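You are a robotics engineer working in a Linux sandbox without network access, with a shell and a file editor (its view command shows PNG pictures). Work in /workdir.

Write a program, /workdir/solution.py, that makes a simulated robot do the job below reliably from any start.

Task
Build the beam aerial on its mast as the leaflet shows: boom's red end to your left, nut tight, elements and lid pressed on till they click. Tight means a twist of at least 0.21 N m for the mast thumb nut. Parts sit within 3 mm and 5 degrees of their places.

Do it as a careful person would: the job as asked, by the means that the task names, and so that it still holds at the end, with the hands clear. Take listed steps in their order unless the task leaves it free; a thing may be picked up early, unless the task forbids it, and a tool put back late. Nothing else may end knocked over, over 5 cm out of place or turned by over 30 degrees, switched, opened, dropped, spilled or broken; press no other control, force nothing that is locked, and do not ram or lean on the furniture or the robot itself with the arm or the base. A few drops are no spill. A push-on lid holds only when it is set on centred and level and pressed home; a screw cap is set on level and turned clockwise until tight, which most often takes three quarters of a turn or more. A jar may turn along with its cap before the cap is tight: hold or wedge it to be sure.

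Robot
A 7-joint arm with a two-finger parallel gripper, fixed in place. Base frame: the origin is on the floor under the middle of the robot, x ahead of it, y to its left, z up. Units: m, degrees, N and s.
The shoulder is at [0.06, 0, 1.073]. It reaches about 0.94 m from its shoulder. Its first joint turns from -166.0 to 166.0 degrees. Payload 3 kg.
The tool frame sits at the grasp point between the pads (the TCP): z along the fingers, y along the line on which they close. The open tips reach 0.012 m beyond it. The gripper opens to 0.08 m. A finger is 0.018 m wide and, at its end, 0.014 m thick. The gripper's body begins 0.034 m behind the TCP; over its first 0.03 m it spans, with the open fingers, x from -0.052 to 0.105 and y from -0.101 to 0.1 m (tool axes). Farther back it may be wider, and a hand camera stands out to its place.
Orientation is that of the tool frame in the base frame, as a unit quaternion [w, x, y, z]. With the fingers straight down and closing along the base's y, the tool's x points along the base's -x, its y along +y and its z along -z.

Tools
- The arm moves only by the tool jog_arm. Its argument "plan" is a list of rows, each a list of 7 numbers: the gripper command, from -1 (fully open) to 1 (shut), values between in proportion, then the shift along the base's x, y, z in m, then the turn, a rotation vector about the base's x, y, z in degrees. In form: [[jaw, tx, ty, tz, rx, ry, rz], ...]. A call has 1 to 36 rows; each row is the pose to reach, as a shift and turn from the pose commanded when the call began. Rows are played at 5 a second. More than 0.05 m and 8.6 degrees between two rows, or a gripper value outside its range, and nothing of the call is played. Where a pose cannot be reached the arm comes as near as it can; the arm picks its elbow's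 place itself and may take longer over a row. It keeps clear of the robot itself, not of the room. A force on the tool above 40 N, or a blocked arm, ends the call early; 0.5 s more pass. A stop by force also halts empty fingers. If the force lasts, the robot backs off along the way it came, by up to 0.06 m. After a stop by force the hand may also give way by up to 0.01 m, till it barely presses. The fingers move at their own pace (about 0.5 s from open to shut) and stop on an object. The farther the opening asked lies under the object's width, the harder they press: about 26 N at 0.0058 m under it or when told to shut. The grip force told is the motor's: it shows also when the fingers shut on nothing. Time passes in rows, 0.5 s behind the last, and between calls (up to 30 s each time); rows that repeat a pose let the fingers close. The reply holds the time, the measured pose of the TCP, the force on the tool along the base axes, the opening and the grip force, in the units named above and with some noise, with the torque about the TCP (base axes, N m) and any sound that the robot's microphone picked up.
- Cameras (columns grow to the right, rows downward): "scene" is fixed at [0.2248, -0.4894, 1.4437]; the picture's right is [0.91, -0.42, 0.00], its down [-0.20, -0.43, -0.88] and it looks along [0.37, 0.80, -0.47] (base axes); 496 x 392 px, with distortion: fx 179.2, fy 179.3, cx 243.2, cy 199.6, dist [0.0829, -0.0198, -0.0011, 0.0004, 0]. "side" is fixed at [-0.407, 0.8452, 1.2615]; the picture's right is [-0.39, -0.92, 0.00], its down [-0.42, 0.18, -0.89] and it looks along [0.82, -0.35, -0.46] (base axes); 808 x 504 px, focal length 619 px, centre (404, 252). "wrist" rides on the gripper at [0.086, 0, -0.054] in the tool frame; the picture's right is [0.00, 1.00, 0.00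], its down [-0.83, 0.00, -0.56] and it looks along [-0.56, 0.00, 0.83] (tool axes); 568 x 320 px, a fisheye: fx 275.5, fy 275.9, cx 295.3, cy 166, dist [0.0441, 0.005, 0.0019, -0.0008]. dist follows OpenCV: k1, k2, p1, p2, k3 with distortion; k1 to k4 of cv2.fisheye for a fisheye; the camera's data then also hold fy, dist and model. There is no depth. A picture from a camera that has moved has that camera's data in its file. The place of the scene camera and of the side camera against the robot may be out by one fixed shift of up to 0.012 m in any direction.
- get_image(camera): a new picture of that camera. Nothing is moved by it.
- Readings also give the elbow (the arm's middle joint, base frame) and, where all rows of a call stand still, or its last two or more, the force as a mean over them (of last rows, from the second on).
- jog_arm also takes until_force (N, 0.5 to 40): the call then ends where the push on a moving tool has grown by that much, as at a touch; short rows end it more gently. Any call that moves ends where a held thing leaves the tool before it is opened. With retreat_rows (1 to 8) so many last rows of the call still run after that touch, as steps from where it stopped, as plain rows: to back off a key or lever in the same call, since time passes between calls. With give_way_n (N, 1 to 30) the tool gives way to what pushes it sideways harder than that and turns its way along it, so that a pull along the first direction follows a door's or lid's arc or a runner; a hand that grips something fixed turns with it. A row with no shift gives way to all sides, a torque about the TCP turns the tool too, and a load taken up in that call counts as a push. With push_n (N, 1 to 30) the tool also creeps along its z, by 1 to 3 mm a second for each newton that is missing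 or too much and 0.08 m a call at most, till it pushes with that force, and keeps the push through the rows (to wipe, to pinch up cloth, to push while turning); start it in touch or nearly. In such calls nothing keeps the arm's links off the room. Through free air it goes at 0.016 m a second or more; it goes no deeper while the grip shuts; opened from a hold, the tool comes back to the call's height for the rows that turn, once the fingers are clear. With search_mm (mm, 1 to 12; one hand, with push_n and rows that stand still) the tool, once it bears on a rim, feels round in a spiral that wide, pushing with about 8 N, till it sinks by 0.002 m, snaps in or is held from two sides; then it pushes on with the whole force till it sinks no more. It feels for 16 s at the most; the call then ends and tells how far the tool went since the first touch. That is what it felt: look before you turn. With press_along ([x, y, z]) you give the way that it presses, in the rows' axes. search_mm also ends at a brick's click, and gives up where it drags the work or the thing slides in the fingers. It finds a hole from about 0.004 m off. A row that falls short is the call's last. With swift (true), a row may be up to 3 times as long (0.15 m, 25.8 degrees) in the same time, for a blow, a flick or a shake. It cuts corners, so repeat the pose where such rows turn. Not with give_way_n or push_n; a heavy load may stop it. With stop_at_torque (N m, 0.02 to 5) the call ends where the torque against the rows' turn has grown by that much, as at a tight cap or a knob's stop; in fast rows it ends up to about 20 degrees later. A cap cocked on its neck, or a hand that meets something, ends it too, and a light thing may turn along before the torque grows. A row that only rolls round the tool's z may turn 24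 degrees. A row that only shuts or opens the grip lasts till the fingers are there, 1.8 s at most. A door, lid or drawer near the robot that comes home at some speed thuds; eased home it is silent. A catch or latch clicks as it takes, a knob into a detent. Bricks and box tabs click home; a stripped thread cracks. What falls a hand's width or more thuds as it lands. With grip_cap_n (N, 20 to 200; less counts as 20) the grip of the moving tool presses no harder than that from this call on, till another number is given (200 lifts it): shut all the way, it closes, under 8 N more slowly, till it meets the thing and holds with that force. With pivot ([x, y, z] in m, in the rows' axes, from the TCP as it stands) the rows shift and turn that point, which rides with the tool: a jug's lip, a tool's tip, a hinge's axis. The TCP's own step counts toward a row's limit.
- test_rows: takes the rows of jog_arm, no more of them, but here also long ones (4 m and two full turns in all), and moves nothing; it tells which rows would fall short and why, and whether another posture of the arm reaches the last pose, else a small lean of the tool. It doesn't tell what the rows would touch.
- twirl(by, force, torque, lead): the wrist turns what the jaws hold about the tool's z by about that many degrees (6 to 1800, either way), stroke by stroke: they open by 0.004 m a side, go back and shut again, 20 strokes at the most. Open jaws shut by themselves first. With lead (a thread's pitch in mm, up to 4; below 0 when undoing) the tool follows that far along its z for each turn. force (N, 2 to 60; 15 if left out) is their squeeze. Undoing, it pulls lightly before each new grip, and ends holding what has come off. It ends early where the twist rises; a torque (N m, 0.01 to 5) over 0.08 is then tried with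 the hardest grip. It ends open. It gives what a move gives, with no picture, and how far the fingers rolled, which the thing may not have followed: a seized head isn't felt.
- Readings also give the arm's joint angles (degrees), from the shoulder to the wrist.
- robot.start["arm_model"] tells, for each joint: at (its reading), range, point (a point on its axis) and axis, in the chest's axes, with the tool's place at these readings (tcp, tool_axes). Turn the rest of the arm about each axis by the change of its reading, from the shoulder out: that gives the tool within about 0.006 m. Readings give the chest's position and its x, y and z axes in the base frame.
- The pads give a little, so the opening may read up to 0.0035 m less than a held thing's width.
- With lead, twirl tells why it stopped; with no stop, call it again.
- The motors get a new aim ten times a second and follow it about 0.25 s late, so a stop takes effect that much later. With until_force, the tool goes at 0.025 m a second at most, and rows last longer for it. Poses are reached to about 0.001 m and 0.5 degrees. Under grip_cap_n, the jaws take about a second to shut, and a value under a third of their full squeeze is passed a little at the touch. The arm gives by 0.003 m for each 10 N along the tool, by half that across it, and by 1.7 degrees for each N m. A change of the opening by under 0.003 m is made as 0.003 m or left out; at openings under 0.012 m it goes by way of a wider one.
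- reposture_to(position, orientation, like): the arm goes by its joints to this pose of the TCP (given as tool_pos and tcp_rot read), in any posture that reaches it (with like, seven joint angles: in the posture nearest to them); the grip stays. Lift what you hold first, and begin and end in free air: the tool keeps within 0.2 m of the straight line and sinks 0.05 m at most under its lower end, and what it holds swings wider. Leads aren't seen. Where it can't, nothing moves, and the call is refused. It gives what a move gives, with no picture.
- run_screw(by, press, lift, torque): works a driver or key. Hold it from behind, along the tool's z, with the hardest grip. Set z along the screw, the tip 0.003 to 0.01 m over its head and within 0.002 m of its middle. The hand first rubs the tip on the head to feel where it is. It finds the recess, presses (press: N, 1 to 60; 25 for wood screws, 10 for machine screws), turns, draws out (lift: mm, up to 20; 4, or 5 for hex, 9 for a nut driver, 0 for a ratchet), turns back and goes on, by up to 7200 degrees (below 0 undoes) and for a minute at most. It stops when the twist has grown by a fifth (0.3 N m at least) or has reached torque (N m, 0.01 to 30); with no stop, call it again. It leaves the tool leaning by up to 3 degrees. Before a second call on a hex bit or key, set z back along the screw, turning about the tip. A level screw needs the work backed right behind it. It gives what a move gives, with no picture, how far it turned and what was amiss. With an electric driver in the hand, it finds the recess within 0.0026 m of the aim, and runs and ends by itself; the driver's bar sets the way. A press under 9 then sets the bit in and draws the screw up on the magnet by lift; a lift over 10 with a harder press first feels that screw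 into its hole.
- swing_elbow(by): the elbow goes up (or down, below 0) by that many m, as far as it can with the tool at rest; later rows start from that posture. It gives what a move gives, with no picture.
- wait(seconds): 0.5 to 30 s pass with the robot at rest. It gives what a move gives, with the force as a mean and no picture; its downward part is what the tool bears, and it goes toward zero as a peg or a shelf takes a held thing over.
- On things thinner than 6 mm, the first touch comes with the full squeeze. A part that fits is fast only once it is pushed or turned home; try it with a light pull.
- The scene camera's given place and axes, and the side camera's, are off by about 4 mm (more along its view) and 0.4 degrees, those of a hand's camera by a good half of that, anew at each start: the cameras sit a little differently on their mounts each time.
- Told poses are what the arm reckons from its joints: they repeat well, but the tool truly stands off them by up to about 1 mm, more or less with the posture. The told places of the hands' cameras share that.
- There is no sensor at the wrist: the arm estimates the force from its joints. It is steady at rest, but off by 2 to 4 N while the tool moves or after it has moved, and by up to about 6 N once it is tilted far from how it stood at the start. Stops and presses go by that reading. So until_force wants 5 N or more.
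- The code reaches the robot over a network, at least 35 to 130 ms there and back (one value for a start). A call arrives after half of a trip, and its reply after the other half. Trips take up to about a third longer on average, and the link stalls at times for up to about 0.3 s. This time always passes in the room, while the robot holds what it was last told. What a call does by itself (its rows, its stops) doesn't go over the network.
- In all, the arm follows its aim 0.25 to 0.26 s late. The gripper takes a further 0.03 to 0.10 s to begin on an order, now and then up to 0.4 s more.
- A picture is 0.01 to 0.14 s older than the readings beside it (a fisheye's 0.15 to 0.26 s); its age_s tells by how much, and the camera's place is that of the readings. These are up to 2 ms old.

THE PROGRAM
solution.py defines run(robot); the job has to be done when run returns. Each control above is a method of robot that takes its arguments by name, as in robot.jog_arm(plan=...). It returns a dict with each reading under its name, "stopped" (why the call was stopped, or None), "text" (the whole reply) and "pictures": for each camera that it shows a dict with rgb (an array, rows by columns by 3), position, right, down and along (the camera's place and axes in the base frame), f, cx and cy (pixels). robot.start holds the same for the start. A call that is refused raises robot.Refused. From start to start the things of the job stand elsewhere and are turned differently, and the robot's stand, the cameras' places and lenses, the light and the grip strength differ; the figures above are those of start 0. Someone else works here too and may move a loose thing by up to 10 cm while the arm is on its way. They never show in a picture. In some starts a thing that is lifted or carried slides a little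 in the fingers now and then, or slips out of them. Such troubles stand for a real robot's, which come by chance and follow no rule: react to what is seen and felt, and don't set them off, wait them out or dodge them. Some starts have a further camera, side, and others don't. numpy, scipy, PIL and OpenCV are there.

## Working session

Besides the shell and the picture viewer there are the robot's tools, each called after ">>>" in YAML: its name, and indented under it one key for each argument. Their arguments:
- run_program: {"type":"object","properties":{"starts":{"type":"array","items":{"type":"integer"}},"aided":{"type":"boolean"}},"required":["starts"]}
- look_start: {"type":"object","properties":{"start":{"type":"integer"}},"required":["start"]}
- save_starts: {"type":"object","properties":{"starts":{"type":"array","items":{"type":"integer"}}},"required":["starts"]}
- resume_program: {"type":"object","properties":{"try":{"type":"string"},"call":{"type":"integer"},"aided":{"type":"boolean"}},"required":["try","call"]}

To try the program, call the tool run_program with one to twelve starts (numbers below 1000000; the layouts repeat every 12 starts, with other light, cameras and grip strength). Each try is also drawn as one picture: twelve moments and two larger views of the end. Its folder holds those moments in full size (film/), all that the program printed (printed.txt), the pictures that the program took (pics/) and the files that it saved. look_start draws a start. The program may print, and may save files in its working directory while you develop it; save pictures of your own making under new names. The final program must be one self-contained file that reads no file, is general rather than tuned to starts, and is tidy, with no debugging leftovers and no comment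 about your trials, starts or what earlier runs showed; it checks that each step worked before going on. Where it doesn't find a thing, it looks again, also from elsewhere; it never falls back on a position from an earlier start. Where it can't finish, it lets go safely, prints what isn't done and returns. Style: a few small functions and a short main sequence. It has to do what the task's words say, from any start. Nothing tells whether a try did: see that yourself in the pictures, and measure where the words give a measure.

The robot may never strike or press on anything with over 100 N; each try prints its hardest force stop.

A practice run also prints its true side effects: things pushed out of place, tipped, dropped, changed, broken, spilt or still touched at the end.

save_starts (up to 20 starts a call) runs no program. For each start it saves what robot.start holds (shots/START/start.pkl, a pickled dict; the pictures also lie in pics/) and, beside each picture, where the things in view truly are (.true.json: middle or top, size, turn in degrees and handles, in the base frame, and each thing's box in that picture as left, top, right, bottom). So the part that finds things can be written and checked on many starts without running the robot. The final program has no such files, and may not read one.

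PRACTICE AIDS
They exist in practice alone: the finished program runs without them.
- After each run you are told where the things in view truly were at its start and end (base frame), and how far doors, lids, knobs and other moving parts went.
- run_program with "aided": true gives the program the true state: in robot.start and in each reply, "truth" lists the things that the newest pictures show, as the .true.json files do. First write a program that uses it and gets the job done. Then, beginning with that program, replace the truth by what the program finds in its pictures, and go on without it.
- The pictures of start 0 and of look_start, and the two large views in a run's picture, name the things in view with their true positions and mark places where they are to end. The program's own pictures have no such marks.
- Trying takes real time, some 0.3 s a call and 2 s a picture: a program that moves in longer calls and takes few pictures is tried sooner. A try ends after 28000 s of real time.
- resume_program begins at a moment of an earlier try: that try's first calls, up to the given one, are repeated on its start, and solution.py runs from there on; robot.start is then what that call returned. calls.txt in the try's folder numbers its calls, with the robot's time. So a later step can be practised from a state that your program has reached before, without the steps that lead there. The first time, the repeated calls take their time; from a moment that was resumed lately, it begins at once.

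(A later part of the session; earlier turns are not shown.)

```bash
cd /workdir; cat src/40_fit.py src/45_find.py src/50_arm.py
```

```text
# ---------------------------------------------------------------- fitting models to edges

FLAT = np.array([20 * MM, 20 * MM, 1e-6, 1e-6, 1e-6, 0.3])


def seen_outline(view, shape, frame, blockers):
    """The shape's outline in its own frame, as far as the view shows it."""
    outline = shape.outline(apply(inverse(frame), view.eye))
    points = apply(frame, outline[0])
    shown = view.inside(view.project(points))
    for other, where in (*blockers, *view.blockers):
        if shown.any() and not (other is shape):
            back = inverse(where)
            shown[shown] = ~other.hides(apply(back, view.eye), apply(back, points[shown]), 0)
    return [column[shown] for column in outline]


def match_edges(view, frame, outline, reach):
    """For each outline point: its place, how its pixel follows it, the way to the picture's edge, and a weight."""
    at, along, out, _, crease = outline
    points = apply(frame, at)
    pixels = view.project(points)
    slopes = np.stack([view.project(points + 1e-5 * axis) - pixels for axis in np.eye(3)], 2) / 1e-5
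    tangent = unit(np.einsum('nij,nj->ni', slopes, along @ frame[:3, :3].T))
    normal = tangent[:, ::-1] * (1, -1)
    steps = np.arange(-reach - 1.5, reach + 1.6, 0.5)
    line = pixels[:, None] + steps[:, None] * normal[:, None]
    profile = sum(sample(view.rgb, line + k * tangent[:, None]) for k in (-1, 0, 1)) / 3
    contrast = np.linalg.norm(profile[:, 4:] - profile[:, :-4], axis=2) / (profile[:, 2:-2].mean(2) + 40)
    peak, steps = contrast[:, 1:-1], steps[3:-3]
    merit = np.minimum(peak, 0.3 + 0.1 * peak) * (peak >= contrast[:, 2:]) * (peak > contrast[:, :-2])
    best = np.arange(len(at)), (merit * np.exp(-1.4 * (steps / reach) ** 2)).argmax(1)
    light = profile ** 2.2
    rise = np.log(np.linalg.norm(light[:, 4:] - light[:, :-4], axis=2) + 1)
    before, middle, after = (rise[best[0], best[1] + k] for k in range(3))
    fine = np.clip((after - before) / np.maximum(2 * middle - before - after, 0.02) / 4, -0.9, 0.9)
    weight = np.clip((peak[best] - 0.05) / 0.25, 0, 1) * (merit[best] > 0) * np.where(crease, 0.4, 1)
    return points, np.einsum('ni,nij->nj', normal, slopes), steps[best[1]] + fine, weight


def normal_equations(view, frame, outline, reach):
    """For a step of the thing (about its origin, base axes) and one of the camera (its own axes)."""
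    points, slopes, offsets, weights = match_edges(view, frame, outline, reach)
    axes = view.frame[:3, :3]
    rows = np.hstack([slopes, np.cross(points - frame[:3, 3], slopes),
                      -slopes @ axes, -np.cross(points - view.eye, slopes) @ axes, offsets[:, None]])
    return rows.T @ (rows * (weights / (1 + (offsets / (0.35 * reach)) ** 2))[:, None])


def nudged(frame, step):
    return pose(frame[:3, 3] + step[:3], twist(step)[:3, :3] @ frame[:3, :3])


def fit(shape, frame, views, blockers=(), freedom=FLAT, axes=np.eye(3), reach=6):
    """The pose that lays the shape's outline on the pictures' edges; freedom (in those axes) holds it near the given one."""
    total, both = np.zeros(6), np.kron(np.eye(2), axes)
    stiffness = both @ np.diag(4 / np.square(freedom)) @ both.T
    for i, reach in enumerate(np.round(2 * np.geomspace(reach, 1.5, 8)) / 2):
        now = nudged(frame, total)
        if i % 4 == 0:
            outlines = [(view, seen_outline(view, shape, now, blockers)) for view in views]
        sums = sum((normal_equations(view, now, o, reach) for view, o in outlines if len(o[0])), np.zeros((13, 13)))
        total += np.linalg.solve(sums[:6, :6] + stiffness, sums[:6, 12] - stiffness @ total)
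    return nudged(frame, total)


def scan(shape, frame, view, blockers, axes):
    """The two poses nearby that meet most edges: shifted along the first two axes, turned about the third."""
    at, along, *_ = seen_outline(view, shape, frame, blockers)
    if not len(at):
        return []
    points, middle = apply(frame, at), apply(frame, shape.middle)
    tangent = view.project(apply(frame, at + 1e-4 * along)) - view.project(points)
    slants = np.round(np.arctan2(tangent[:, 1], tangent[:, 0]) * 8 / np.pi).astype(int) % 8
    shifts, found = grid(*[spread(12 * MM, 1.5 * MM)] * 2, 0).reshape(-1, 3) @ axes.T, []
    for angle in spread(min(0.2, 12 * MM / shape.radius), 2 * MM / shape.radius):
        turned = pose(middle) @ twist(np.r_[0, 0, 0, angle * axes[:, 2]]) @ pose(-middle)
        pixels = view.project(apply(turned, points) + shifts[:, None])
        scores = sum(sample(view.edges[slant], pixels[:, slants == slant]).sum(1) for slant in set(slants))
        found.append((scores.max(), pose(shifts[scores.argmax()]) @ turned @ frame))
    return [start for _, start in sorted(found, key=lambda start: -start[0])[:2]]


def calibrate(things, views):
    """The hand camera's true place against the told one, from the same things seen from many places."""
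    mount = inverse(views[0].told) @ views[0].frame
    blockers = [(thing.shape, thing.pose) for thing in things]
    outlines = [[seen_outline(view, thing.shape, thing.pose, blockers) for view in views] for thing in things]
    for reach in (5, 4, 3, 3, 2, 2, 1.5, 1.5):
        size = 6 * len(things) + 7
        sums = np.diag(np.r_[np.tile(1 / FLAT ** 2, len(things)), [1e5] * 3, [1e4] * 3, 0])
        for i, thing in enumerate(things):
            own = np.ix_(*[np.r_[6 * i:6 * i + 6, size - 7:size]] * 2)
            for view, outline in zip(views, outlines[i]):
                sums[own] += normal_equations(view, thing.pose, outline, reach) if len(outline[0]) else 0
        *steps, camera = np.linalg.solve(sums[:-1, :-1], sums[:-1, -1]).reshape(-1, 6)
        mount = mount @ twist(camera)
        for thing, step in zip(things, steps):
            thing.pose = nudged(thing.pose, step)
        for view in views:
            view.frame = view.told @ mount
    return mount


# ---------------------------------------------------------------- finding things

CELL = 3 * MM


def edge_support(shape, frame, views, blockers=()):
    """The share of the outline that lies on edges in the pictures, and how many points of it they show."""
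    hits = count = 0.0
    for view in views:
        outline = seen_outline(view, shape, frame, blockers)
        if len(outline[0]):
            _, _, offsets, weights = match_edges(view, frame, outline, 3)
            hits += (weights * np.exp(-offsets ** 2 / 1.5)).sum()
            count += np.where(outline[4], 0.4, 1).sum()
    return hits / max(count, 1), count


class ColourField:
    """How much each cell above a part of the bench looks like a paint, in the views where no known thing hides it."""

    def __init__(self, views, frame, half_x, half_y, known):
        self.views, self.frame, self.pixels, self.layers = views, frame, {}, {}
        self.open = [view.open * (1 - view.cover(known, 1)) for view in views]
        self.xs, self.ys = (CELL * np.arange(-(h // CELL), h // CELL + 1) for h in (half_x, half_y))
        self.pad = 80

    def layer(self, paint, level):
        if level not in self.pixels:
            points = apply(self.frame, grid(self.xs, self.ys, level * CELL))
            self.pixels[level] = [view.project(points).astype(np.float32) for view in self.views]
        if (paint, level) not in self.layers:
            weights = [sample(mask, pixels) for mask, pixels in zip(self.open, self.pixels[level])]
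            likes = [sample(view.like(paint), pixels) for view, pixels in zip(self.views, self.pixels[level])]
            mean = sum(w * like for w, like in zip(weights, likes)) / (sum(weights) + 0.2)
            self.layers[paint, level] = np.pad(mean, self.pad)
        return self.layers[paint, level]

    def mean(self, paint, points):
        """For each cell, the mean over the points, taken as offsets from it."""
        total = np.zeros((len(self.ys), len(self.xs)), np.float32)
        for x, y, level in (points / CELL).round().astype(int):
            total += self.layer(paint, level)[self.pad + y:, self.pad + x:][:len(self.ys), :len(self.xs)]
        return total / len(points)

    def match(self, probes, yaw):
        """For each cell, how well the colours suit a thing that lies there with that yaw."""
        first, *more = (self.mean(paint, apply(turn('z', yaw), within)) - self.mean(paint, apply(turn('z', yaw), beside))
                        for paint, (within, beside) in probes.items())
        return first * (0.6 + 0.5 * more[0]) if more else first

    def guesses(self, thing, rest, probes):
        """Poses of the thing lying that way, with their scores: the four likeliest places, each with its likely yaws."""
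        period = max(1, thing.symmetry) if abs(rest[2, 2]) > 0.99 else 360
        yaws = np.arange(0, period, np.degrees(1.5 * CELL / thing.shape.radius))
        scores = np.array([self.match(probes, yaw) for yaw in yaws])
        for _ in range(4):
            peak, (_, row, column) = scores.max(), np.unravel_index(scores.argmax(), scores.shape)
            rows, columns = (slice(max(0, i - 10), i + 11) for i in (row, column))
            near = scores[:, rows, columns]
            while near.max() > max(0.12, 0.8 * peak):
                i, y, x = np.unravel_index(near.argmax(), near.shape)
                yield near.max(), self.frame @ shift(self.xs[columns][x], self.ys[rows][y]) @ turn('z', yaws[i]) @ rest
                near[abs((yaws - yaws[i] + period / 2) % period - period / 2) < 50] = 0
            near[:] = 0


Reading = collections.namedtuple('Reading', 'merit evidence score middle frame')


def find(thing, field, others):
    """The thing's best pose in the field, with a merit from 0 to 1. Rival readings of one place get a second fit."""
    def read(score, start):
        frame = fit(thing.shape, start, field.views, others, reach=24 if thing.name == 'leaflet' else 6)
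        middle = apply(frame, thing.shape.middle)
        is_free = all(shape.distance(apply(inverse(where), middle[None]))[0] > 5 * MM for shape, where in others)
        share, count = edge_support(thing.shape, frame, field.views, others)
        share *= is_free * (0.95 if frame[2, 2] < 0.9 else 0.85 if thing.is_doubted else 1) * count / (count + 20)
        return Reading(share * min(1, 0.4 + score), (share - 0.4) * count, score, middle, frame)

    guesses = [guess for way in zip(thing.rests, thing.probes) for guess in field.guesses(thing, *way)]
    if not guesses:
        return 0.0, None
    least = 0.55 * max(score for score, _ in guesses)
    readings = [read(score, start) for score, start in guesses if score > least]
    best = max(readings, key=lambda r: r.merit)
    rivals = [r for r in readings if np.linalg.norm(r.middle - best.middle) < 0.02]
    rivals += [read(r.score, pose((best.middle - r.middle) * (1, 1, 0)) @ r.frame) for r in rivals if r is not best]
    merit = max(r.merit for r in rivals)
    return merit, max((r for r in rivals if r.merit >= 0.8 * merit), key=lambda r: r.evidence).frame


def survey_heights(views, bench, items):
    """Points on all that stands about and has no model: whatever space no view has looked through to a bare mat."""
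    step, top = 5 * MM, 0.11
    xs, ys = np.arange(-0.56, 0.56, step), np.arange(BENCH_FRONT - 0.2, 0.45, step)
    floor = grid(xs, ys, 0)
    levels = np.arange(0, top, step)
    free = np.zeros((len(levels), *floor.shape[:2]), bool)
    for view in views:
        pixels = view.project(apply(bench, floor))
        known = sample(view.cover(items, 5).astype(np.float32), pixels) > 0.5
        bare = sum(sample(view.like(mat), pixels) * (abs(xs - x) < MAT_WIDTH / 2 + 0.04) for mat, x in MATS.items()) > 0.3
        clear = (bare | known | (floor[..., 1] < BENCH_FRONT + 0.03)) & (sample(view.open, pixels) > 0.5)
        clear = cv2.morphologyEx(clear.astype(np.uint8), cv2.MORPH_OPEN, np.ones((3, 3), np.uint8))
        eye = apply(inverse(bench), view.eye)
        for i, z in enumerate(levels[levels < eye[2] - 0.05]):
            through = eye[:2] + (floor[..., :2] - eye[:2]) * eye[2] / (eye[2] - z)
            free[i] |= cv2.remap(clear, ((through - (xs[0], ys[0])) / step).astype(np.float32), None, cv2.INTER_NEAREST) > 0
    solid = ~np.logical_or.accumulate(free) & (floor[..., 1] > BENCH_FRONT + 0.03)
    solid &= cv2.morphologyEx(solid[0].astype(np.uint8), cv2.MORPH_OPEN, np.ones((2, 2), np.uint8)) > 0
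    solid = ndimage.binary_dilation(solid & (abs(xs) < 0.5) & (floor[..., 1] < 0.25), np.ones((1, 3, 3)))[1::2, ::2, ::2]
    level, row, column = 2 * np.array(np.nonzero(solid & ~ndimage.binary_erosion(solid)))
    return apply(bench, np.c_[xs[column], ys[row], levels[level] + 2 * step])


# ---------------------------------------------------------------- the arm

SHOULDER = np.array([0.06, 0.0, 1.073])
UPPER_ARM, FOREARM, FOREARM_DIP = 0.3266, 0.3928, np.radians(12.1)
DOWN = pose(axes=np.diag([-1.0, 1.0, -1.0]))
CAMERA = shift(0.086, 0, -0.054) @ turn('y', -34.2)
STILL = (0,) * 6


def attitude(yaw, tilt):
    """The tool with its camera looking along that heading; a tilt above 0 raises the camera."""
    return turn('z', yaw) @ DOWN @ turn('y', tilt)


def posture(tool):
    """With the elbow up: the wrist's place, the last joint's angle, and the slack (below 0: out of reach)."""
    x, y, z, place = tool[:3].T
    flange = place - 0.2069 * z - SHOULDER
    crank = unit(flange * (1, 1, 0))
    for _ in range(4):
        span = flange - 0.088 * crank
        reach, ahead = np.linalg.norm(span), unit(span * (1, 1, 0))
        corner = np.arccos(min(1, (FOREARM ** 2 + reach ** 2 - UPPER_ARM ** 2) / (2 * FOREARM * reach)))
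        pitch = np.arcsin(span[2] / reach) - corner - FOREARM_DIP
        forearm, back = ahead * np.cos(pitch) + UP * np.sin(pitch), UP * np.cos(pitch) - ahead * np.sin(pitch)
        crank = forearm + max(0, 0.2 + back @ z) * back
        crank = unit(crank - (crank @ z) * z)
    roll = wrap(np.degrees(np.arctan2(crank @ y, -crank @ x)) + 45) - 45
    bend = np.degrees(np.arctan2(-back @ z, forearm @ z))
    sway = np.degrees(np.arcsin(abs(ahead[0] * z[1] - ahead[1] * z[0])))
    ease = np.interp(bend - 0.3 * sway, (-44, -24, -6, 32), (-1, 0, 0.1, 2))
    slack = min((0.714 - reach) / 0.045, (reach - 0.26) / 0.04, ease, (156 - abs(roll + 45)) / 20)
    return SHOULDER + span, roll, slack


def within_reach(tool):
    """The pose, drawn in towards the shoulder as far as the arm needs."""
    inward = 0.01 * unit((SHOULDER - tool[:3, 3]) * (1, 1, 0))
    return next((p for p in (pose(i * inward) @ tool for i in range(25)) if posture(p)[2] > 0.15), tool)


def between(start, end, step, angle):
    """Poses along a straight move, turning the way round that the last joint can go."""
    (wrist_a, roll_a, _), (wrist_b, roll_b, _) = posture(start), posture(end)
    yaw = wrap(heading(wrist_b - SHOULDER) - heading(wrist_a - SHOULDER)) - (roll_b - roll_a)
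    plain = heading(end[:3, 1]) - heading(start[:3, 1])
    yaw += wrap(plain - yaw)
    lean = Rotation.from_matrix((inverse(start) @ turn('z', -yaw) @ end)[:3, :3]).as_rotvec()
    way = end[:3, 3] - start[:3, 3]
    count = int(np.ceil(max(np.linalg.norm(way) / step, (abs(yaw) + np.degrees(np.linalg.norm(lean))) / angle, 1)))
    return [pose(start[:3, 3] + f * way, (turn('z', f * yaw) @ start @ twist([0, 0, 0, *(f * lean)]))[:3, :3])
            for f in np.arange(1, count + 1) / count]


class Arm:
    """The robot's controls, with the tool's last pose and the opening that the jaws are told."""

    def __init__(self, robot):
        self.robot, self.opening, self.clicks = robot, 0.08, 0
        self.note(robot.start)

    def note(self, reply):
        self.reply, self.stopped = reply, reply.get('stopped')
        self.tool = pose(reply['tool_pos'], Rotation.from_quat(np.roll(reply['tcp_rot'], -1)).as_matrix())
        self.clicks += any(sound in reply.get('heard', '') for sound in ('snap', 'click'))

    def jog(self, *steps, **options):
        jaw = float(np.clip(1 - self.opening / 0.04, -1, 1))
        self.note(self.robot.jog_arm(plan=[[jaw, *map(float, step)] for step in steps], **options))
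        if 'left the tool' in (self.stopped or ''):
            raise Trouble('the part slipped out of the fingers')

    def move(self, *goals, step=0.04, **options):
        """Go through these poses in straight lines; tells whether nothing stopped the arm."""
        path = [self.tool]
        for goal in goals:
            path += between(path[-1], goal, step, 7)
        while len(path) > 1:
            count = next((i for i, p in enumerate(path) if i > 36 or gap(p, self.tool)[1] > 150), len(path))
            self.jog(*((*(p[:3, 3] - self.tool[:3, 3]),
                        *Rotation.from_matrix(p[:3, :3] @ self.tool[:3, :3].T).as_rotvec(degrees=True))
                       for p in path[1:count]), **options)
            if self.stopped:
                return False
            path = path[count - 1:]
        return True

    def feel_to(self, goal, force):
        """Go there unless something is touched. The force reading wavers, so one early stop is not believed."""
        return any(self.move(goal, step=0.005, until_force=force) or gap(self.tool, goal)[0] < 2.5 * MM for _ in range(2))

    def set_jaws(self, opening):
        self.opening = opening
        self.jog(STILL, STILL)

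    def settle(self):
        self.note(self.robot.wait(seconds=0.5))
```

```bash
cd /workdir; cat src/55_plan.py src/57_moves.py
```

```text
# ---------------------------------------------------------------- grips and room for the hand

PALM_MARGIN = 3 * MM
STANDOFF = 45 * MM
NUT_FALL = 11 * MM  # The nut is too flat to be turned over without letting it go from this height.
SEAT = -1


@dataclass
class Grip:
    """The tool's pose in the thing's frame, the width between the pads, and the area (mm²) that each pad bears on.

    Aim and span are pose and width before the jaws shut. They differ from the former in a rough grip,
    which may come at the thing askew, and serves only to fetch it out of a tight place.
    """
    tool: np.ndarray
    width: float
    area: float
    aim: np.ndarray
    span: float
    is_rough: bool


def lowest(tool, opening):
    """The height of the hand's lowest point; the palm counts with its margin."""
    return min(apply(tool, fingers(opening).skin)[:, 2].min(), apply(tool, PALM.skin)[:, 2].min() - PALM_MARGIN)


def handles(thing, is_rough):
    """Where the thing is pinched, as middles and half sizes: by its body, and in a rough grip also by its far ends."""
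    shape = thing.shape
    body = np.r_[shape.half[0, :2], (shape.half[0, 2] + shape.centres[0, 2]) / 2]
    if thing.name == 'boom':
        return [((s * x * MM, 0, body[2]), body) for s in SIDES for x in ((30, 90) if is_rough else (30,))]
    rods = [solid for solid in shape.solids if solid.paint == 'brass' and is_rough][:1]
    return [((0, 0, body[2]), body)] + [
        ((0, s * (rod.half[2] - 12 * MM), rod.frame[2, 3]), (abs(rod.frame[0, 3]) + rod.half[0], 1, rod.half[0]))
        for rod in rods for s in SIDES]


@functools.cache
def flanks(thing, is_rough):
    """For each way to pinch the thing: a frame amid it, the width, and maps of what the pads meet and what juts out."""
    plane = grid(*[np.arange(-29.5, 30) * MM] * 2, 0).reshape(-1, 3)[:, (0, 2, 1)]
    ways = [turn('z', a) for a in range(0, 360, 90 if thing.symmetry else 30)]
    if thing.name != 'lid':  # The lid is hollow: a pad would sink into its open side.
        ways += [turn('x', a) for a in (-90, 90)]
    found = []
    for way, (middle, size) in itertools.product(ways, handles(thing, is_rough)):
        frame = pose(middle) @ way @ DOWN
        half = np.linalg.norm(frame[:3, 1] * size)
        inner, outer = (np.array([thing.shape.distance(apply(frame, plane + (0, s * (half + out), 0))) for s in SIDES])
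                        for out in (-0.5 * MM, 2.5 * MM))
        if half < 30 * MM:
            found.append((frame, 2 * half, plane[inner.max(0) < 0], plane[outer.min(0) < 0.7 * MM]))
    return found


@functools.cache
def grips(thing, *rests, is_rough=False):
    """Grips that keep the hand off the table with the thing in any of these rests, or off its host in its seat."""
    floors = [shift(z=-thing.sink) if rest == SEAT else thing.rests[rest] for rest in rests]
    if thing.name == 'nut' and rests[0] > rests[-1] >= 0:
        floors[-1] = shift(z=NUT_FALL) @ floors[-1]
    is_twirled = thing.name == 'nut' and SEAT in rests
    sides = np.arange(-14, 15, 2)[:, None] * MM * (not is_twirled)
    angles = range(0, 1 if is_twirled else 360, 10 if is_rough else 5)
    found = []
    for (frame, width, face, jut), angle in itertools.product(flanks(thing, is_rough), angles):
        tools = [floor @ frame @ turn('y', angle) for floor in floors]
        if any(abs(tool[2, 1]) > 0.1 or tool[2, 2] > -0.4 for tool in tools):
            continue
        face, jut = (apply(turn('y', -angle), points) for points in (face, jut))
        depths = np.where(abs(jut[:, 0] - sides) < 9.5 * MM, jut[:, 2] - 12.7 * MM, 0).min(1, keepdims=True, initial=0)
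        for tool in tools:
            depths = np.minimum(depths, (lowest(tool, width) + sides * tool[2, 0] - 2 * MM) / -tool[2, 2])
        areas = ((abs(face[:, 0] - sides) < 9 * MM) & (abs(face[:, 2] - depths - 2 * MM) < 10 * MM)).sum(1)
        enough = np.flatnonzero(areas >= np.clip(len(face) / 4, 20, 50))
        best = enough[np.argsort(areas[enough] * (abs(sides[enough, 0]) / (60 * MM) - 1))[:1]]
        choices = itertools.product({*best, *enough[:1], *enough[-1:]}, range(-45, 46, 15)) if is_rough else zip(best, [0])
        for i, skew in choices:
            tool = frame @ turn('y', angle) @ shift(sides[i, 0], 0, depths[i, 0])
            aim = tool @ twist(np.r_[0, 0, 0, np.radians(skew) * tools[0][2, :3]])
            skin = apply(inverse(aim), thing.shape.skin)
            span = 2 * abs(skin[(abs(skin[:, 0]) < 12 * MM) & (skin[:, 2] < 14 * MM), 1]).max(initial=0) if skew else width
            if span < 60 * MM and PALM.nearest(skin) > PALM_MARGIN:
                found.append(Grip(tool, width, areas[i] * np.cos(np.radians(skew)) ** 2, aim, max(span, width), is_rough))
    return found


class Scene:
    """What stands about, as points."""

    def __init__(self, items, clutter):
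        self.points = np.vstack([clutter, *(apply(frame, shape.skin) for shape, frame in items)])

    def room(self, tool, opening, load=None):
        """How far hand, wrist and load (a shape and its pose in the tool) stay from everything."""
        wrist, local = posture(tool)[0], apply(inverse(tool), self.points)
        room = min(fingers(opening).nearest(local), PALM.nearest(local) - PALM_MARGIN, wrist[2] - TABLE - 0.08,
                   np.sqrt(((self.points - wrist) ** 2).sum(1).min(initial=1)) - 0.09)
        return min(room, load[0].nearest(apply(inverse(load[1]), local))) if load else room

    def way_out(self, tool, opening, ways, load=None):
        """The first of the ways (lists of shifts) along which the hand gets away and then up; None if there is none."""
        least = min(self.room(tool, opening, load) - 0.5 * MM, 2 * MM)
        for way in ways:
            corners = [np.zeros(3), *way, way[-1] + 0.08 * UP]
            shifts = (s for a, b in zip(corners, corners[1:])
                      for s in np.linspace(a, b, 2 + int(np.linalg.norm(b - a) / 0.015))[1:])
            if all(posture(p)[2] > 0 and self.room(p, opening, load) >= least for p in (pose(s) @ tool for s in shifts)):
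                return way

    def route(self, stations, opening, load):
        """Poses from station to station through free air, as low as is safe."""
        def eased(tool, height):
            low = min(lowest(tool, opening), apply(tool @ load[1], load[0].skin)[:, 2].min() if load else np.inf)
            return within_reach(shift(z=max(0, TABLE + height - low)) @ tool)

        def room(height):
            return min(self.room(tool, opening, load) for tool in paths[height][1:-1] or stations)

        line = stations[:1] + [tool for leg in zip(stations, stations[1:]) for tool in between(*leg, 0.03, 6.9)]
        paths = {height: [eased(tool, height) for tool in line] for height in (0.05, 0.08, 0.11, 0.14, 0.18, 0.24)}
        path = paths[next((height for height in paths if room(height) > 10 * MM), None) or max(paths, key=room)]
        trace('route', len(path), (path[len(path) // 2][2, 3] - TABLE), min(posture(p)[2] for p in path), min(self.room(tool, opening, load) for tool in path[1:-1] or path))
        return [path[0], *path, path[-1], stations[-1]]


@dataclass
class Stance:
    """The hand at a thing: how wide it opens there, and its ways out, empty and loaded."""
    opening: float
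    cost: float
    empty: list
    loaded: list


def stance(scene, thing, frame, grip, least, lifts):
    """The stance at the thing in that pose, with the least room asked for; None if there is none."""
    tool, span = (frame @ grip.aim, grip.span) if lifts else (frame @ grip.tool, grip.width)
    slack = posture(tool)[2]
    if slack < (0.02 if grip.is_rough and lifts else 0.1) or scene.room(tool, span + 3.6 * MM) < least:
        return None
    room, opening = max((min(play, scene.room(tool, span + 2 * play)), span + 2 * play)
                        for play in (1.8 * MM, 3 * MM, 5 * MM, 7 * MM))
    back, inward = -STANDOFF * tool[:3, 2], 0.07 * unit((SHOULDER - tool[:3, 3]) * (1, 1, 0))
    ways = [[STANDOFF * UP], [back], [2 * back]]
    ways += [[0.01 * UP, 0.01 * UP + far * apply(turn('z', yaw), inward)] for far in (1, 2) for yaw in (0, -45, 45, -90, 90)]
    empty = room >= least and scene.way_out(tool, opening, ways[1:3])
    loaded = empty and (scene.way_out(tool, grip.width, ways, (thing.shape, inverse(grip.tool))) if lifts
                        else scene.way_out(tool, grip.width, ways[:1]))
    if loaded:
        repeats = sum(np.less(gap(tool, tried), (15 * MM, 22)).all() for tried in thing.tries) if lifts else 0
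        cost = 3 * max(0, 0.6 - slack) + 3 * max(0, 1 - room / (5 * MM)) + 2 * max(0, repeats - 1)
        return Stance(opening, cost, empty, loaded)


def awkwardness(grip, *frames):
    """What speaks against a grip before anything around it is looked at: a lean, a wrist far round, little hold."""
    tools = [frame @ grip.tool for frame in frames]
    return 150 / grip.area + sum(np.arccos(-tool[2, 2].clip(-1, 1)) * 1.5 + abs(posture(tool)[1]) / 400 for tool in tools)


# ---------------------------------------------------------------- choosing the next move

OPEN_STRIP = -0.2, -0.11
LEAST_ROOM = 3 * MM, 0.5 * MM


@dataclass
class Move:
    """Take the thing with that grip and bring it to the goal, which is its seat or a place on the table."""
    thing: Thing
    grip: Grip
    goal: np.ndarray
    mounts: bool
    pick: Stance
    place: Stance


class Planner:
    def __init__(self, things, bench, clutter):
        self.things, self.bench, self.clutter = things, bench, clutter
        self.todo = [thing for thing in things.values() if thing.is_loose]

    def scene(self, without=None, seated=(), loose=True):
        """All but one thing; some may be taken as seated already, and the loose ones may be left out."""
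        return Scene([(t.shape, t.seat if t in seated else t.pose) for t in self.things.values()
                      if t is not without and (t in seated or t.pose is not None and (loose or not t.is_loose))], self.clutter)

    @staticmethod
    def picker(scene, thing, frame, least):
        """A function that gives the stance for picking the thing up with a grip, and remembers it."""
        known = {}

        def pick(grip):
            if id(grip) not in known:
                known[id(grip)] = stance(scene, thing, frame, grip, least, True)
            return known[id(grip)]
        return pick

    @staticmethod
    def transfer(scene, thing, start, pick, choices, goals, least):
        """The best move of the thing to one of the goals; None if there is none."""
        best, best_cost = None, np.inf
        options = ((awkwardness(grip, start, goal), grip, goal) for grip in choices for goal in goals)
        for cost, grip, goal in sorted(options, key=lambda option: option[0]):
            place = cost < best_cost and pick(grip) and cost + pick(grip).cost < best_cost \
                and stance(scene, thing, goal, grip, least, False)
            if place and cost + pick(grip).cost + place.cost < best_cost:
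                best, best_cost = Move(thing, grip, goal, False, pick(grip), place), cost + pick(grip).cost + place.cost
        return best

    def mounting(self, scene, thing, start, least):
        seats = [thing.seat @ turn('z', yaw) for yaw in range(0, 360, thing.symmetry or 60)]
        choices = [grip for grip in grips(thing, 0, SEAT) if grip.area > 150 or thing.name == 'nut']
        move = self.transfer(scene, thing, start, self.picker(scene, thing, start, least), choices, seats, 0.3 * MM)
        if move:
            move.mounts = True
        return move

    def spots(self, scene, thing, rest):
        """Poses on the table for the thing in that rest, the roomiest and handiest first."""
        tree, found = cKDTree(scene.points[:, :2]), []
        places = grid(np.arange(-0.3, 0.34, 0.015), np.arange(-0.27, 0, 0.015), 0).reshape(-1, 3)
        merit = -6 * np.linalg.norm(places[:, :2] - places[:, :2].clip((-0.2, OPEN_STRIP[0]), (0.24, OPEN_STRIP[1])), axis=1)
        places = apply(self.bench, places)
        far = np.linalg.norm((places - SHOULDER)[:, :2], axis=1)
        merit -= np.linalg.norm(places - thing.pose[:3, 3], axis=1) + 8 * np.maximum(abs(far - 0.55) - 0.12, 0)
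        for yaw in range(0, 360, 30):
            lying = pose(axes=self.bench[:3, :3]) @ turn('z', yaw) @ thing.rests[rest]
            footprint = places[:, None] + scattered(apply(lying, thing.shape.skin) * (1, 1, 0), 16)
            room = tree.query(footprint[..., :2], distance_upper_bound=0.04)[0].min(1).clip(0, 0.04)
            scores = np.where((room > 8 * MM) & (apply(inverse(self.bench), footprint)[..., 1].min(1) > BENCH_FRONT),
                              merit + room / 0.04, -np.inf)
            while scores.max() > -np.inf:
                i = scores.argmax()
                found.append((scores[i], pose(places[i]) @ lying))
                scores[np.linalg.norm(places - places[i], axis=1) < 0.04] = -np.inf
        return [frame for _, frame in sorted(found, key=lambda spot: -spot[0])]

    def regrip(self, thing, least, is_rough=False):
        """A move to a place on the table that suits the thing better: rolled towards upright if it can be."""
        @functools.cache
        def rolling_grips():
            goals = self.spots(then, thing, righter)
            return [grip for grip in grips(thing, thing.rest, righter)
                    if any(stance(then, thing, goal, grip, 3 * MM, False) for goal in goals)]

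        def suits(goal, rest):
            if rest == 0:
                return self.mounting(then, thing, goal, 4 * MM)
            wanted = rolling_grips() if rest == thing.rest else grips(thing, rest)
            return any(map(self.picker(then, thing, goal, 4 * MM), wanted))

        righter = 1 if thing.rests[thing.rest][2, 2] < -0.1 else 0
        now, then = self.scene(thing), self.scene(thing, self.todo[:self.todo.index(thing)])
        both = Scene([], np.vstack([now.points, then.points]))
        pick = self.picker(now, thing, thing.pose, least)
        for rest in dict.fromkeys((thing.rest if is_rough else righter, thing.rest)):
            choices = [grip for grip in grips(thing, thing.rest, rest, is_rough=is_rough) if pick(grip)]
            for goal in self.spots(both, thing, rest)[:150 * (1 + thing.times_moved)] if choices else ():
                move = self.transfer(now, thing, thing.pose, pick, choices, [goal], 3 * MM)
                if move and suits(goal, rest):
                    return move

    def is_handy(self, scene, thing):
        """Whether the thing can be picked up with ease."""
        pick = self.picker(scene, thing, thing.pose, 4 * MM)
        return any(pick(grip) and pick(grip).cost < 0.8 for grip in grips(thing, thing.rest)
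                   if grip.area > 70 and (thing.pose @ grip.tool)[2, 2] < -0.85)

    def fetch(self, things):
        """A move that brings one of the things into the open, with a rough grip if no other will do."""
        for is_rough, thing, least in itertools.product((False, True), things, LEAST_ROOM):
            if move := self.regrip(thing, least, is_rough):
                return move

    def advance(self, thing):
        """A move that mounts the thing, or else makes it ready for that."""
        may_move = thing.times_moved < 10
        for least in LEAST_ROOM:
            if move := (thing.rest == 0 and self.mounting(self.scene(thing), thing, thing.pose, least)
                        or may_move and self.regrip(thing, least)):
                return move
        return may_move and self.fetch([thing])

    def next_move(self):
        """Clear away a later part that the next one would shut in, else go on with the next, else make room for that."""
        thing, *later = self.todo
        if thing.pose is None:
            raise Trouble(f'the {thing.name} part was not found')
        later = [other for other in later if other.pose is not None and other.times_moved < 4]
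        after = self.scene(seated=[thing], loose=False)
        shut_in = [other for other in later if not self.is_handy(after, other)]
        near = [other for other in later if gap(other.pose, thing.pose)[0] < 0.13 and other.times_moved < 2]
        near.sort(key=lambda other: gap(other.pose, thing.pose)[0])
        if move := self.fetch(shut_in) or self.advance(thing) or self.fetch(near):
            return move
        raise Trouble(f'the hand cannot get at the {thing.name} part')
```

```bash
cd /workdir; cat src/60_look.py src/70_job.py; cat /tmp/pv.py
```

```text
# ---------------------------------------------------------------- looking at the bench

# Where the hand camera aims on the bench (x, y), from how far, and the tool's yaw and tilt.
SURVEY = ((0, -0.13, 0.38, 0, 20), (-0.19, -0.1, 0.29, 25, 10), (-0.15, 0.05, 0.31, 0, 0), (0.15, 0.05, 0.31, 0, 0),
          (0.21, -0.1, 0.29, -25, 10), (0, -0.1, 0.27, -75, 10), (0, -0.03, 0.22, 0, 5), (0, -0.1, 0.27, 75, 10))
GAUDY = 'black', 'red', 'orange', 'yellow', 'green', 'blue', 'purple'
PLAIN = 'nut', 'lid'
IN_HAND = np.array([1 * MM, 1 * MM, 0.5 * MM, 0.01, 0.01, 0.04])
MOUNTED = FLAT * (0.1, 0.1, 1, 1, 1, 0.02)


class Workplace:
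    """The arm, and all that is known about the bench.

    While a thing is held, load is its pose in the tool, and lift the poses by which it was taken up.
    Retreat is the shift that takes the hand away from there.
    """

    def __init__(self, robot):
        self.arm, self.things = Arm(robot), make_things()
        self.bench, self.clutter = None, np.empty((0, 3))
        self.mount, self.cast = np.eye(4), np.zeros(3)
        self.held, self.load, self.lift, self.retreat = None, None, [], 0.02 * UP
        self.is_fresh = False

    @property
    def planner(self):
        return Planner(self.things, self.bench, self.clutter)

    def items(self):
        """Shapes and poses of all that is found."""
        if self.held:
            self.held.pose = self.arm.tool @ self.load
        return [(thing.shape, thing.pose) for thing in self.things.values() if thing.pose is not None]

    def travel(self, goal):
        """Go to that pose. A part is carried along the open strip of the mat, away from aerial and edge."""
        stations, opening, load = [self.arm.tool, goal], self.arm.opening, None
        if self.held:
            opening, load = self.arm.reply['width'], (self.held.shape, self.load)
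            depths = [apply(inverse(self.bench), tool[:3, 3])[1] for tool in stations]
            stations[1:1] = [pose((np.clip(y, *OPEN_STRIP) - y) * self.bench[:3, 1]) @ tool
                             for y, tool in zip(depths, stations)]
        if not self.arm.move(*self.planner.scene(self.held).route(stations, opening, load)):
            raise Trouble(f'the arm was stopped on its way: {self.arm.stopped}')

    def picture(self):
        self.arm.settle()
        picture = self.arm.robot.get_image(camera='wrist')['pictures']['wrist']
        return View(picture, self.mount, self.cast, [(fingers(self.arm.reply['width']), self.arm.tool)])

    def find_bench(self):
        """From the start's pictures and, as long as the mats are not clear in them, from further ones."""
        views = [View(picture) for picture in self.arm.robot.start['pictures'].values()]
        for yaw in (0, 50, -50, None):
            self.bench, clearness = locate_bench(views)
            if clearness > 0.25:
                return
            if yaw is not None:
                self.travel(turn('z', yaw) @ shift(0.42, 0, TABLE + 0.4) @ attitude(0, 10))
                views.append(self.picture())
        raise Trouble('the bench was not found')

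    def overview(self, aside):
        """Pictures of the whole bench from several sides; aside shifts all the viewpoints."""
        self.arm.opening, views = 0.08, []
        scene = self.planner.scene()
        for x, y, distance, yaw, tilt in SURVEY:
            axes = (attitude(heading(self.bench[:3, 1]) + yaw, tilt) @ CAMERA)[:3, :3]
            tool = pose(apply(self.bench, (x, y, 0) + aside), axes) @ shift(z=-distance) @ inverse(CAMERA)
            raised = [within_reach(shift(z=0.02 * i) @ tool) for i in range(8)]
            self.travel(next((tool for tool in raised if scene.room(tool, 0.08) > 15 * MM), raised[-1]))
            views.append(self.picture())
        mat = apply(self.bench, grid(np.linspace(-0.2, 0.2, 20), np.linspace(-0.25, 0, 20), 0))
        tones = np.vstack([sample(v.tones, v.project(mat))[sample(v.open, v.project(mat)) > 0.9] for v in views])
        cast = np.median(tones, 0) - PAINTS['tan mat'][:3]
        self.cast = self.cast + cast
        for view in views:
            view.tones -= np.float32(cast)
        return views

    def search(self, views, things, least):
        """Find these things anew, the smallest and plainest last. What does not show with the least merit loses its pose."""
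        for thing in things:
            thing.pose = None
        for is_plain in (False, True):
            field = ColourField(views, self.bench @ shift(0, -0.05), 0.45, 0.29, self.items())
            for thing in (thing for thing in things if (thing.name in PLAIN) == is_plain):
                merit, frame = find(thing, field, self.items())
                if merit > least and thing.name == 'mast':
                    frame = fit(thing.shape, pose(frame[:3, 3], self.bench[:3, :3]), views, self.items())
                thing.pose = frame if merit > least else None
                trace('find', thing.name, merit, frame)
        return [thing for thing in things if thing.pose is not None]

    def survey(self, is_thorough=False):
        """Find all that is not yet in the aerial, and what else stands about. The first time, also gauge the camera.

        Up to three rounds of pictures are taken, till all is found; a thorough survey takes them all.
        """
        if self.bench is None:
            self.find_bench()
        mast, views = self.things['mast'], []
        for aside, least in (((0, 0, 0), 0.43), ((0.07, -0.07, 0), 0.4), ((-0.07, 0.07, 0), 0.3)):
            views += self.overview(np.array(aside))
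            is_first = mast.pose is None
            if is_first:
                found = self.search(views, [self.things[name] for name in GAUDY], 0.24)
                for _ in range(3):
                    self.mount = calibrate(found, views)
            found = self.search(views, [t for t in self.things.values() if t.is_loose or t.pose is None], least)
            if is_first:
                self.mount = calibrate([thing for thing in found if thing.name != 'leaflet'], views)
            if not is_thorough and all(thing.pose is not None for thing in self.things.values()):
                break
        if mast.pose is None:
            raise Trouble('the mast was not found')
        self.clutter, self.is_fresh = survey_heights(views, self.bench, self.items()), True

    def sighting(self, thing, view):
        """The pose near the known one that the view bears out best: its support, how many points show, and the pose."""
        items, axes, freedom = self.items(), np.eye(3), FLAT if thing.is_loose else MOUNTED
        if thing is self.held:
            axes, freedom = self.arm.tool[:3, (2, 0, 1)], IN_HAND

        def trial(start):
            frame = fit(thing.shape, start, [view], items, freedom, axes, reach=4)
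            return *edge_support(thing.shape, frame, [view], items), frame

        known = trial(thing.pose)
        others = map(trial, scan(thing.shape, thing.pose, view, items, axes) if thing.is_loose else ())
        return max((o for o in others if o[0] > max(0.48, known[0] + 0.11) and o[1] > 35), key=lambda o: o[0], default=known)

    def refit(self, thing, view):
        """Correct the thing's pose by the view, and tell whether it is there. What it bears follows it.

        Where something hides it from the camera, only a fresh survey vouches for it.
        """
        share, count, frame = self.sighting(thing, view)
        trace('refit', thing.name, share, count, inverse(thing.pose) @ frame)
        if count < 15:
            return self.is_fresh
        if share < (0.22 if thing is self.held else 0.33):
            return False
        thing.pose = frame
        if thing is self.held:
            self.load = inverse(self.arm.tool) @ frame
        for other in self.things.values():
            if other.host is thing and not other.is_loose:
                other.pose = frame @ other.offset
        return True

    def refit_load(self, view):
        """Take note of where the held thing is now: it may have slid in the fingers."""
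        if not self.refit(self.held, view):
            raise Trouble(f'the {self.held.name} part has shifted in the fingers')

    def check_neighbours(self, thing, spot, view):
        """Make sure that the loose things around the spot still are where they were."""
        for other in self.planner.todo:
            if other is not thing and other.pose is not None and gap(other.pose, spot)[0] < 0.2:
                share, count, _ = self.sighting(other, view)
                if count > 50 and share < 0.4:
                    trace('neighbour', other.name, share, count)
                if count > 50 and share < 0.2 and not self.is_fresh:
                    raise Trouble(f'the {other.name} part has been moved')


# ---------------------------------------------------------------- taking and setting down

TOUCH = 7


def take(place, move):
    """Go to the thing, look at it once more, grip it and lift it."""
    arm, thing, grip = place.arm, move.thing, move.grip
    planned, arm.opening, place.retreat = thing.pose, move.pick.opening, move.pick.empty[-1]
    thing.tries.append(planned @ grip.aim)
    place.travel(pose(place.retreat) @ planned @ grip.aim)
    view = place.picture()
    if not place.refit(thing, view) or gap(planned, thing.pose)[0] > 6 * MM:
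        raise Trouble(f'the {thing.name} part is not where it was')
    place.check_neighbours(thing, thing.pose, view)
    tool = thing.pose @ grip.aim
    arm.move(*[tool @ shift(z=-25 * MM)] * 2, step=0.015)
    if not arm.feel_to(tool, TOUCH + 2):
        raise Trouble(f'the hand met something on its way to the {thing.name} part')
    arm.set_jaws(0.0)
    trace('grip', thing.name, arm.reply['width'] - grip.width, arm.reply['finger_force'], inverse(tool) @ arm.tool)
    if not grip.width - 3.5 * MM < arm.reply['width'] < grip.span + 1.5 * MM:
        arm.opening = move.pick.opening
        raise Trouble(f'the fingers missed the {thing.name} part')
    x, _, z = apply(inverse(arm.tool), tool[:3, 3])
    has_turned = arm.reply['width'] < grip.width + 1.5 * MM
    thing.pose = arm.tool @ shift(x, 0, z) @ inverse(grip.tool if has_turned else grip.aim)
    place.refit(thing, place.picture())
    place.held, place.load = thing, inverse(arm.tool) @ thing.pose
    place.lift = [pose(way) @ arm.tool for way in (np.zeros(3), *move.pick.loaded)]
    if not arm.move(*place.lift[1:], step=0.012):
        place.held = None
        raise Trouble(f'the {thing.name} part was caught on something')


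def let_go(place, opening, way):
    place.items()
    place.held = None
    place.arm.set_jaws(opening)
    place.arm.move(pose(way) @ place.arm.tool, step=0.015)


def put(place, goal):
    """Lower the held thing onto the table, or as near to it as the hand can go."""
    tool = goal @ inverse(place.load)
    tool = shift(z=max(0, TABLE + 1 * MM - lowest(tool, place.arm.reply['width']))) @ tool
    place.arm.move(*[shift(z=25 * MM) @ tool] * 2, step=0.012)
    place.arm.feel_to(shift(z=-1 * MM) @ tool, TOUCH)
    trace('down', place.held.name, place.arm.stopped is not None, pose(place.arm.tool[:3, 3] - tool[:3, 3]))


def set_down(place, move):
    goal = move.goal @ move.grip.tool @ place.load if move.grip.is_rough else move.goal
    move.thing.times_moved, move.thing.is_doubted = move.thing.times_moved + 1, False
    place.travel(shift(z=STANDOFF) @ goal @ inverse(place.load))
    view = place.picture()
    place.check_neighbours(move.thing, move.goal, view)
    if not move.grip.is_rough:
        place.refit_load(view)
    put(place, goal)
    let_go(place, max(move.place.opening, place.arm.reply['width'] + 6 * MM), move.place.empty[-1])
    move.thing.pose = goal
    if not place.refit(move.thing, place.picture()):
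        raise Trouble(f'the {move.thing.name} part did not stay as it was set down')


def get_clear(place):
    """After a trouble: lay what is still held back where it came from, and take the hand away."""
    arm = place.arm
    if place.held and arm.reply['width'] > 1 * MM:
        with contextlib.suppress(Trouble, arm.robot.Refused):
            arm.move(shift(z=STANDOFF) @ arm.tool, step=0.005, until_force=15)
            place.travel(place.lift[-1])
            arm.move(*place.lift[-2::-1], step=0.005, until_force=TOUCH)
    with contextlib.suppress(Trouble, arm.robot.Refused):
        let_go(place, max(arm.opening, arm.reply['width'] + 4 * MM), place.retreat)
    place.retreat = 0.02 * UP


# ---------------------------------------------------------------- mounting

def fit_on(place, move, hover, force, is_home):
    """Line the held part up over its seat by sight, lower it, and feel it in; three tries.

    is_home tells from the part's height over its seat whether it went in.
    """
    arm, thing = place.arm, move.thing
    about = inverse(thing.seat) @ move.goal
    place.travel(shift(z=STANDOFF) @ move.goal @ inverse(place.load))
    for _ in range(3):
        for _ in range(2):
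            view = place.picture()
            place.refit_load(view)
            place.refit(thing.host, view)
            arm.move(*[shift(z=hover) @ thing.seat @ about @ inverse(place.load)] * 2, step=0.01)
        seat = thing.seat @ about
        arm.move(seat @ inverse(place.load), step=0.002, until_force=TOUCH)
        trace('touch', thing.name, (arm.tool @ place.load - seat)[2, 3])
        for is_last in (False, True):
            arm.jog(*[STILL] * 5, push_n=force, search_mm=4, press_along=[0, 0, -1])
            along, _, height = apply(inverse(seat), (arm.tool @ place.load)[:3, 3])
            trace('search', thing.name, height, along, np.array(arm.reply.get('the tool went since the first touch', 0)) * 1e3, arm.reply.get('heard'), (arm.stopped or '')[17:50])
            if is_home(height):
                return seat
            if not is_last:
                arm.move(pose(-along * seat[:3, 0]) @ arm.tool, step=0.001, until_force=12)
        if not arm.move(shift(z=hover + 2 * MM - height) @ arm.tool, step=0.003, until_force=15):
            break
    thing.is_doubted = height > 6 * MM
    raise Trouble(f'the {thing.name} part did not go onto its seat')


def mount_boom(place, move):
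    return fit_on(place, move, 30 * MM, 10, lambda height: height < 3 * MM)


def mount_nut(place, move):
    """Set the nut on the stud's thread, run it down, and pull it tight: as hard as the pads bear, 0.22 N m at least."""
    arm = place.arm
    seat = fit_on(place, move, 15 * MM, 10, lambda height: 1 * MM < height < 9 * MM)
    grip_point, place.held = (seat @ inverse(place.load))[:3, 3], None

    def twirl(by, torque):
        arm.note(arm.robot.twirl(by=by, force=20, torque=torque, lead=1.0))
        arm.opening = max(arm.reply['width'], move.place.opening)
        trace('twirl', torque, arm.reply['fingers rolled'], arm.stopped, pose(arm.tool[:3, 3] - grip_point))
        if 'nothing' in (arm.stopped or ''):
            raise Trouble('the nut fell off the stud')
        return 'torque' in (arm.stopped or '')

    for _ in range(12):
        is_down = twirl(540, 0.12)
        arm.move(shift(z=grip_point[2] + 4 * MM - arm.tool[2, 3]) @ arm.tool, step=0.003)
        for torque in (0.3, 0.26, 0.22) if is_down else ():
            if twirl(60, torque):
                print(f'The nut is tight at {torque} N m.')
                return seat
    raise Trouble('the nut did not come tight')


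def press_on(place, move):
    clicks = place.arm.clicks
    return fit_on(place, move, 14 * MM, 25, lambda _: place.arm.clicks > clicks)


def carry_out(place, move):
    take(place, move)
    if not move.mounts:
        return set_down(place, move)
    seat = {'boom': mount_boom, 'nut': mount_nut}.get(move.thing.name, press_on)(place, move)
    move.thing.is_loose = False
    let_go(place, max(move.place.opening, place.arm.opening), move.place.empty[-1])
    move.thing.pose = seat


# ---------------------------------------------------------------- the job

def build(place):
    """Mount part after part; eight troubles with one part end the job.

    Look again after a trouble, and after righting a plain part, whose top and bottom look much alike.
    """
    troubles, must_look = collections.Counter(), not restore(place)
    while todo := place.planner.todo:
        try:
            if must_look:
                place.survey(is_thorough=troubles[todo[0]] % 3 == 2)
            checkpoint(place)
            move = place.planner.next_move()
            trace('move', move)
            is_unsure = move.thing.name in PLAIN and move.thing.rest != 0
            carry_out(place, move)
            place.is_fresh, must_look = False, is_unsure and move.thing.rest == 0
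        except (Trouble, place.arm.robot.Refused) as trouble:
            print(f'{trouble}; looking again')
            trace('TROUBLE', trouble)
            get_clear(place)
            troubles[todo[0]] += 1
            must_look = True
            if troubles[todo[0]] == 8:
                return


def run(robot):
    place = Workplace(robot)
    build(place)
    with contextlib.suppress(Trouble, robot.Refused):
        place.arm.move(within_reach(shift(z=0.08) @ place.arm.tool))
    left = [thing.name for thing in place.planner.todo]
    print('Not mounted: ' + ', '.join(left) if left else 'The aerial is built.')
exec(open('/workdir/src/lab.py').read())
import json
def pic_of(f):
    d=json.load(open(f[:-4]+'.json')); d['rgb']=cv2.imread(f)[...,::-1].copy(); return d
class Fake:
    def __init__(s,run):
        R=f'/workdir/runs/{run}/pics/'
        s.start={'tool_pos':[.4,.1,1.1],'tcp_rot':[0,0,1,0],'width':.08,'pictures':{c:pic_of(R+f'000_{c}.png') for c in ('scene','side','wrist') if glob.glob(R+f'000_{c}.png')}}
        s.files=sorted(glob.glob(R+'*wrist.png'))[1:]
def offline(run,first=0):
    r=Fake(run); W=Workplace(r); W.n=first; W.all=[]
    def picture():
        p=pic_of(r.files[W.n]); W.n+=1; tool=View(p).told@inverse(CAMERA)
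        v=View(p,W.mount,W.cast,[(fingers(.08),tool)]); W.all.append(v); return v
    W.picture=picture; W.travel=lambda g: None
    return W
LOG=[]
def trace(*a):
    if a[0]=='find': LOG.append(a[1:])
if __name__=='__main__':
    for run in sys.argv[1:]:
        W=offline(run); LOG.clear(); t0=time.time()
        try: W.survey()
        except Exception as e: print('!!',repr(e))
        print(run,W.n,'pics',round(time.time()-t0),'s cast',W.cast.round(2),' '.join(f'{n}:{m:.2f}' for n,m,f in LOG[7:]))
```

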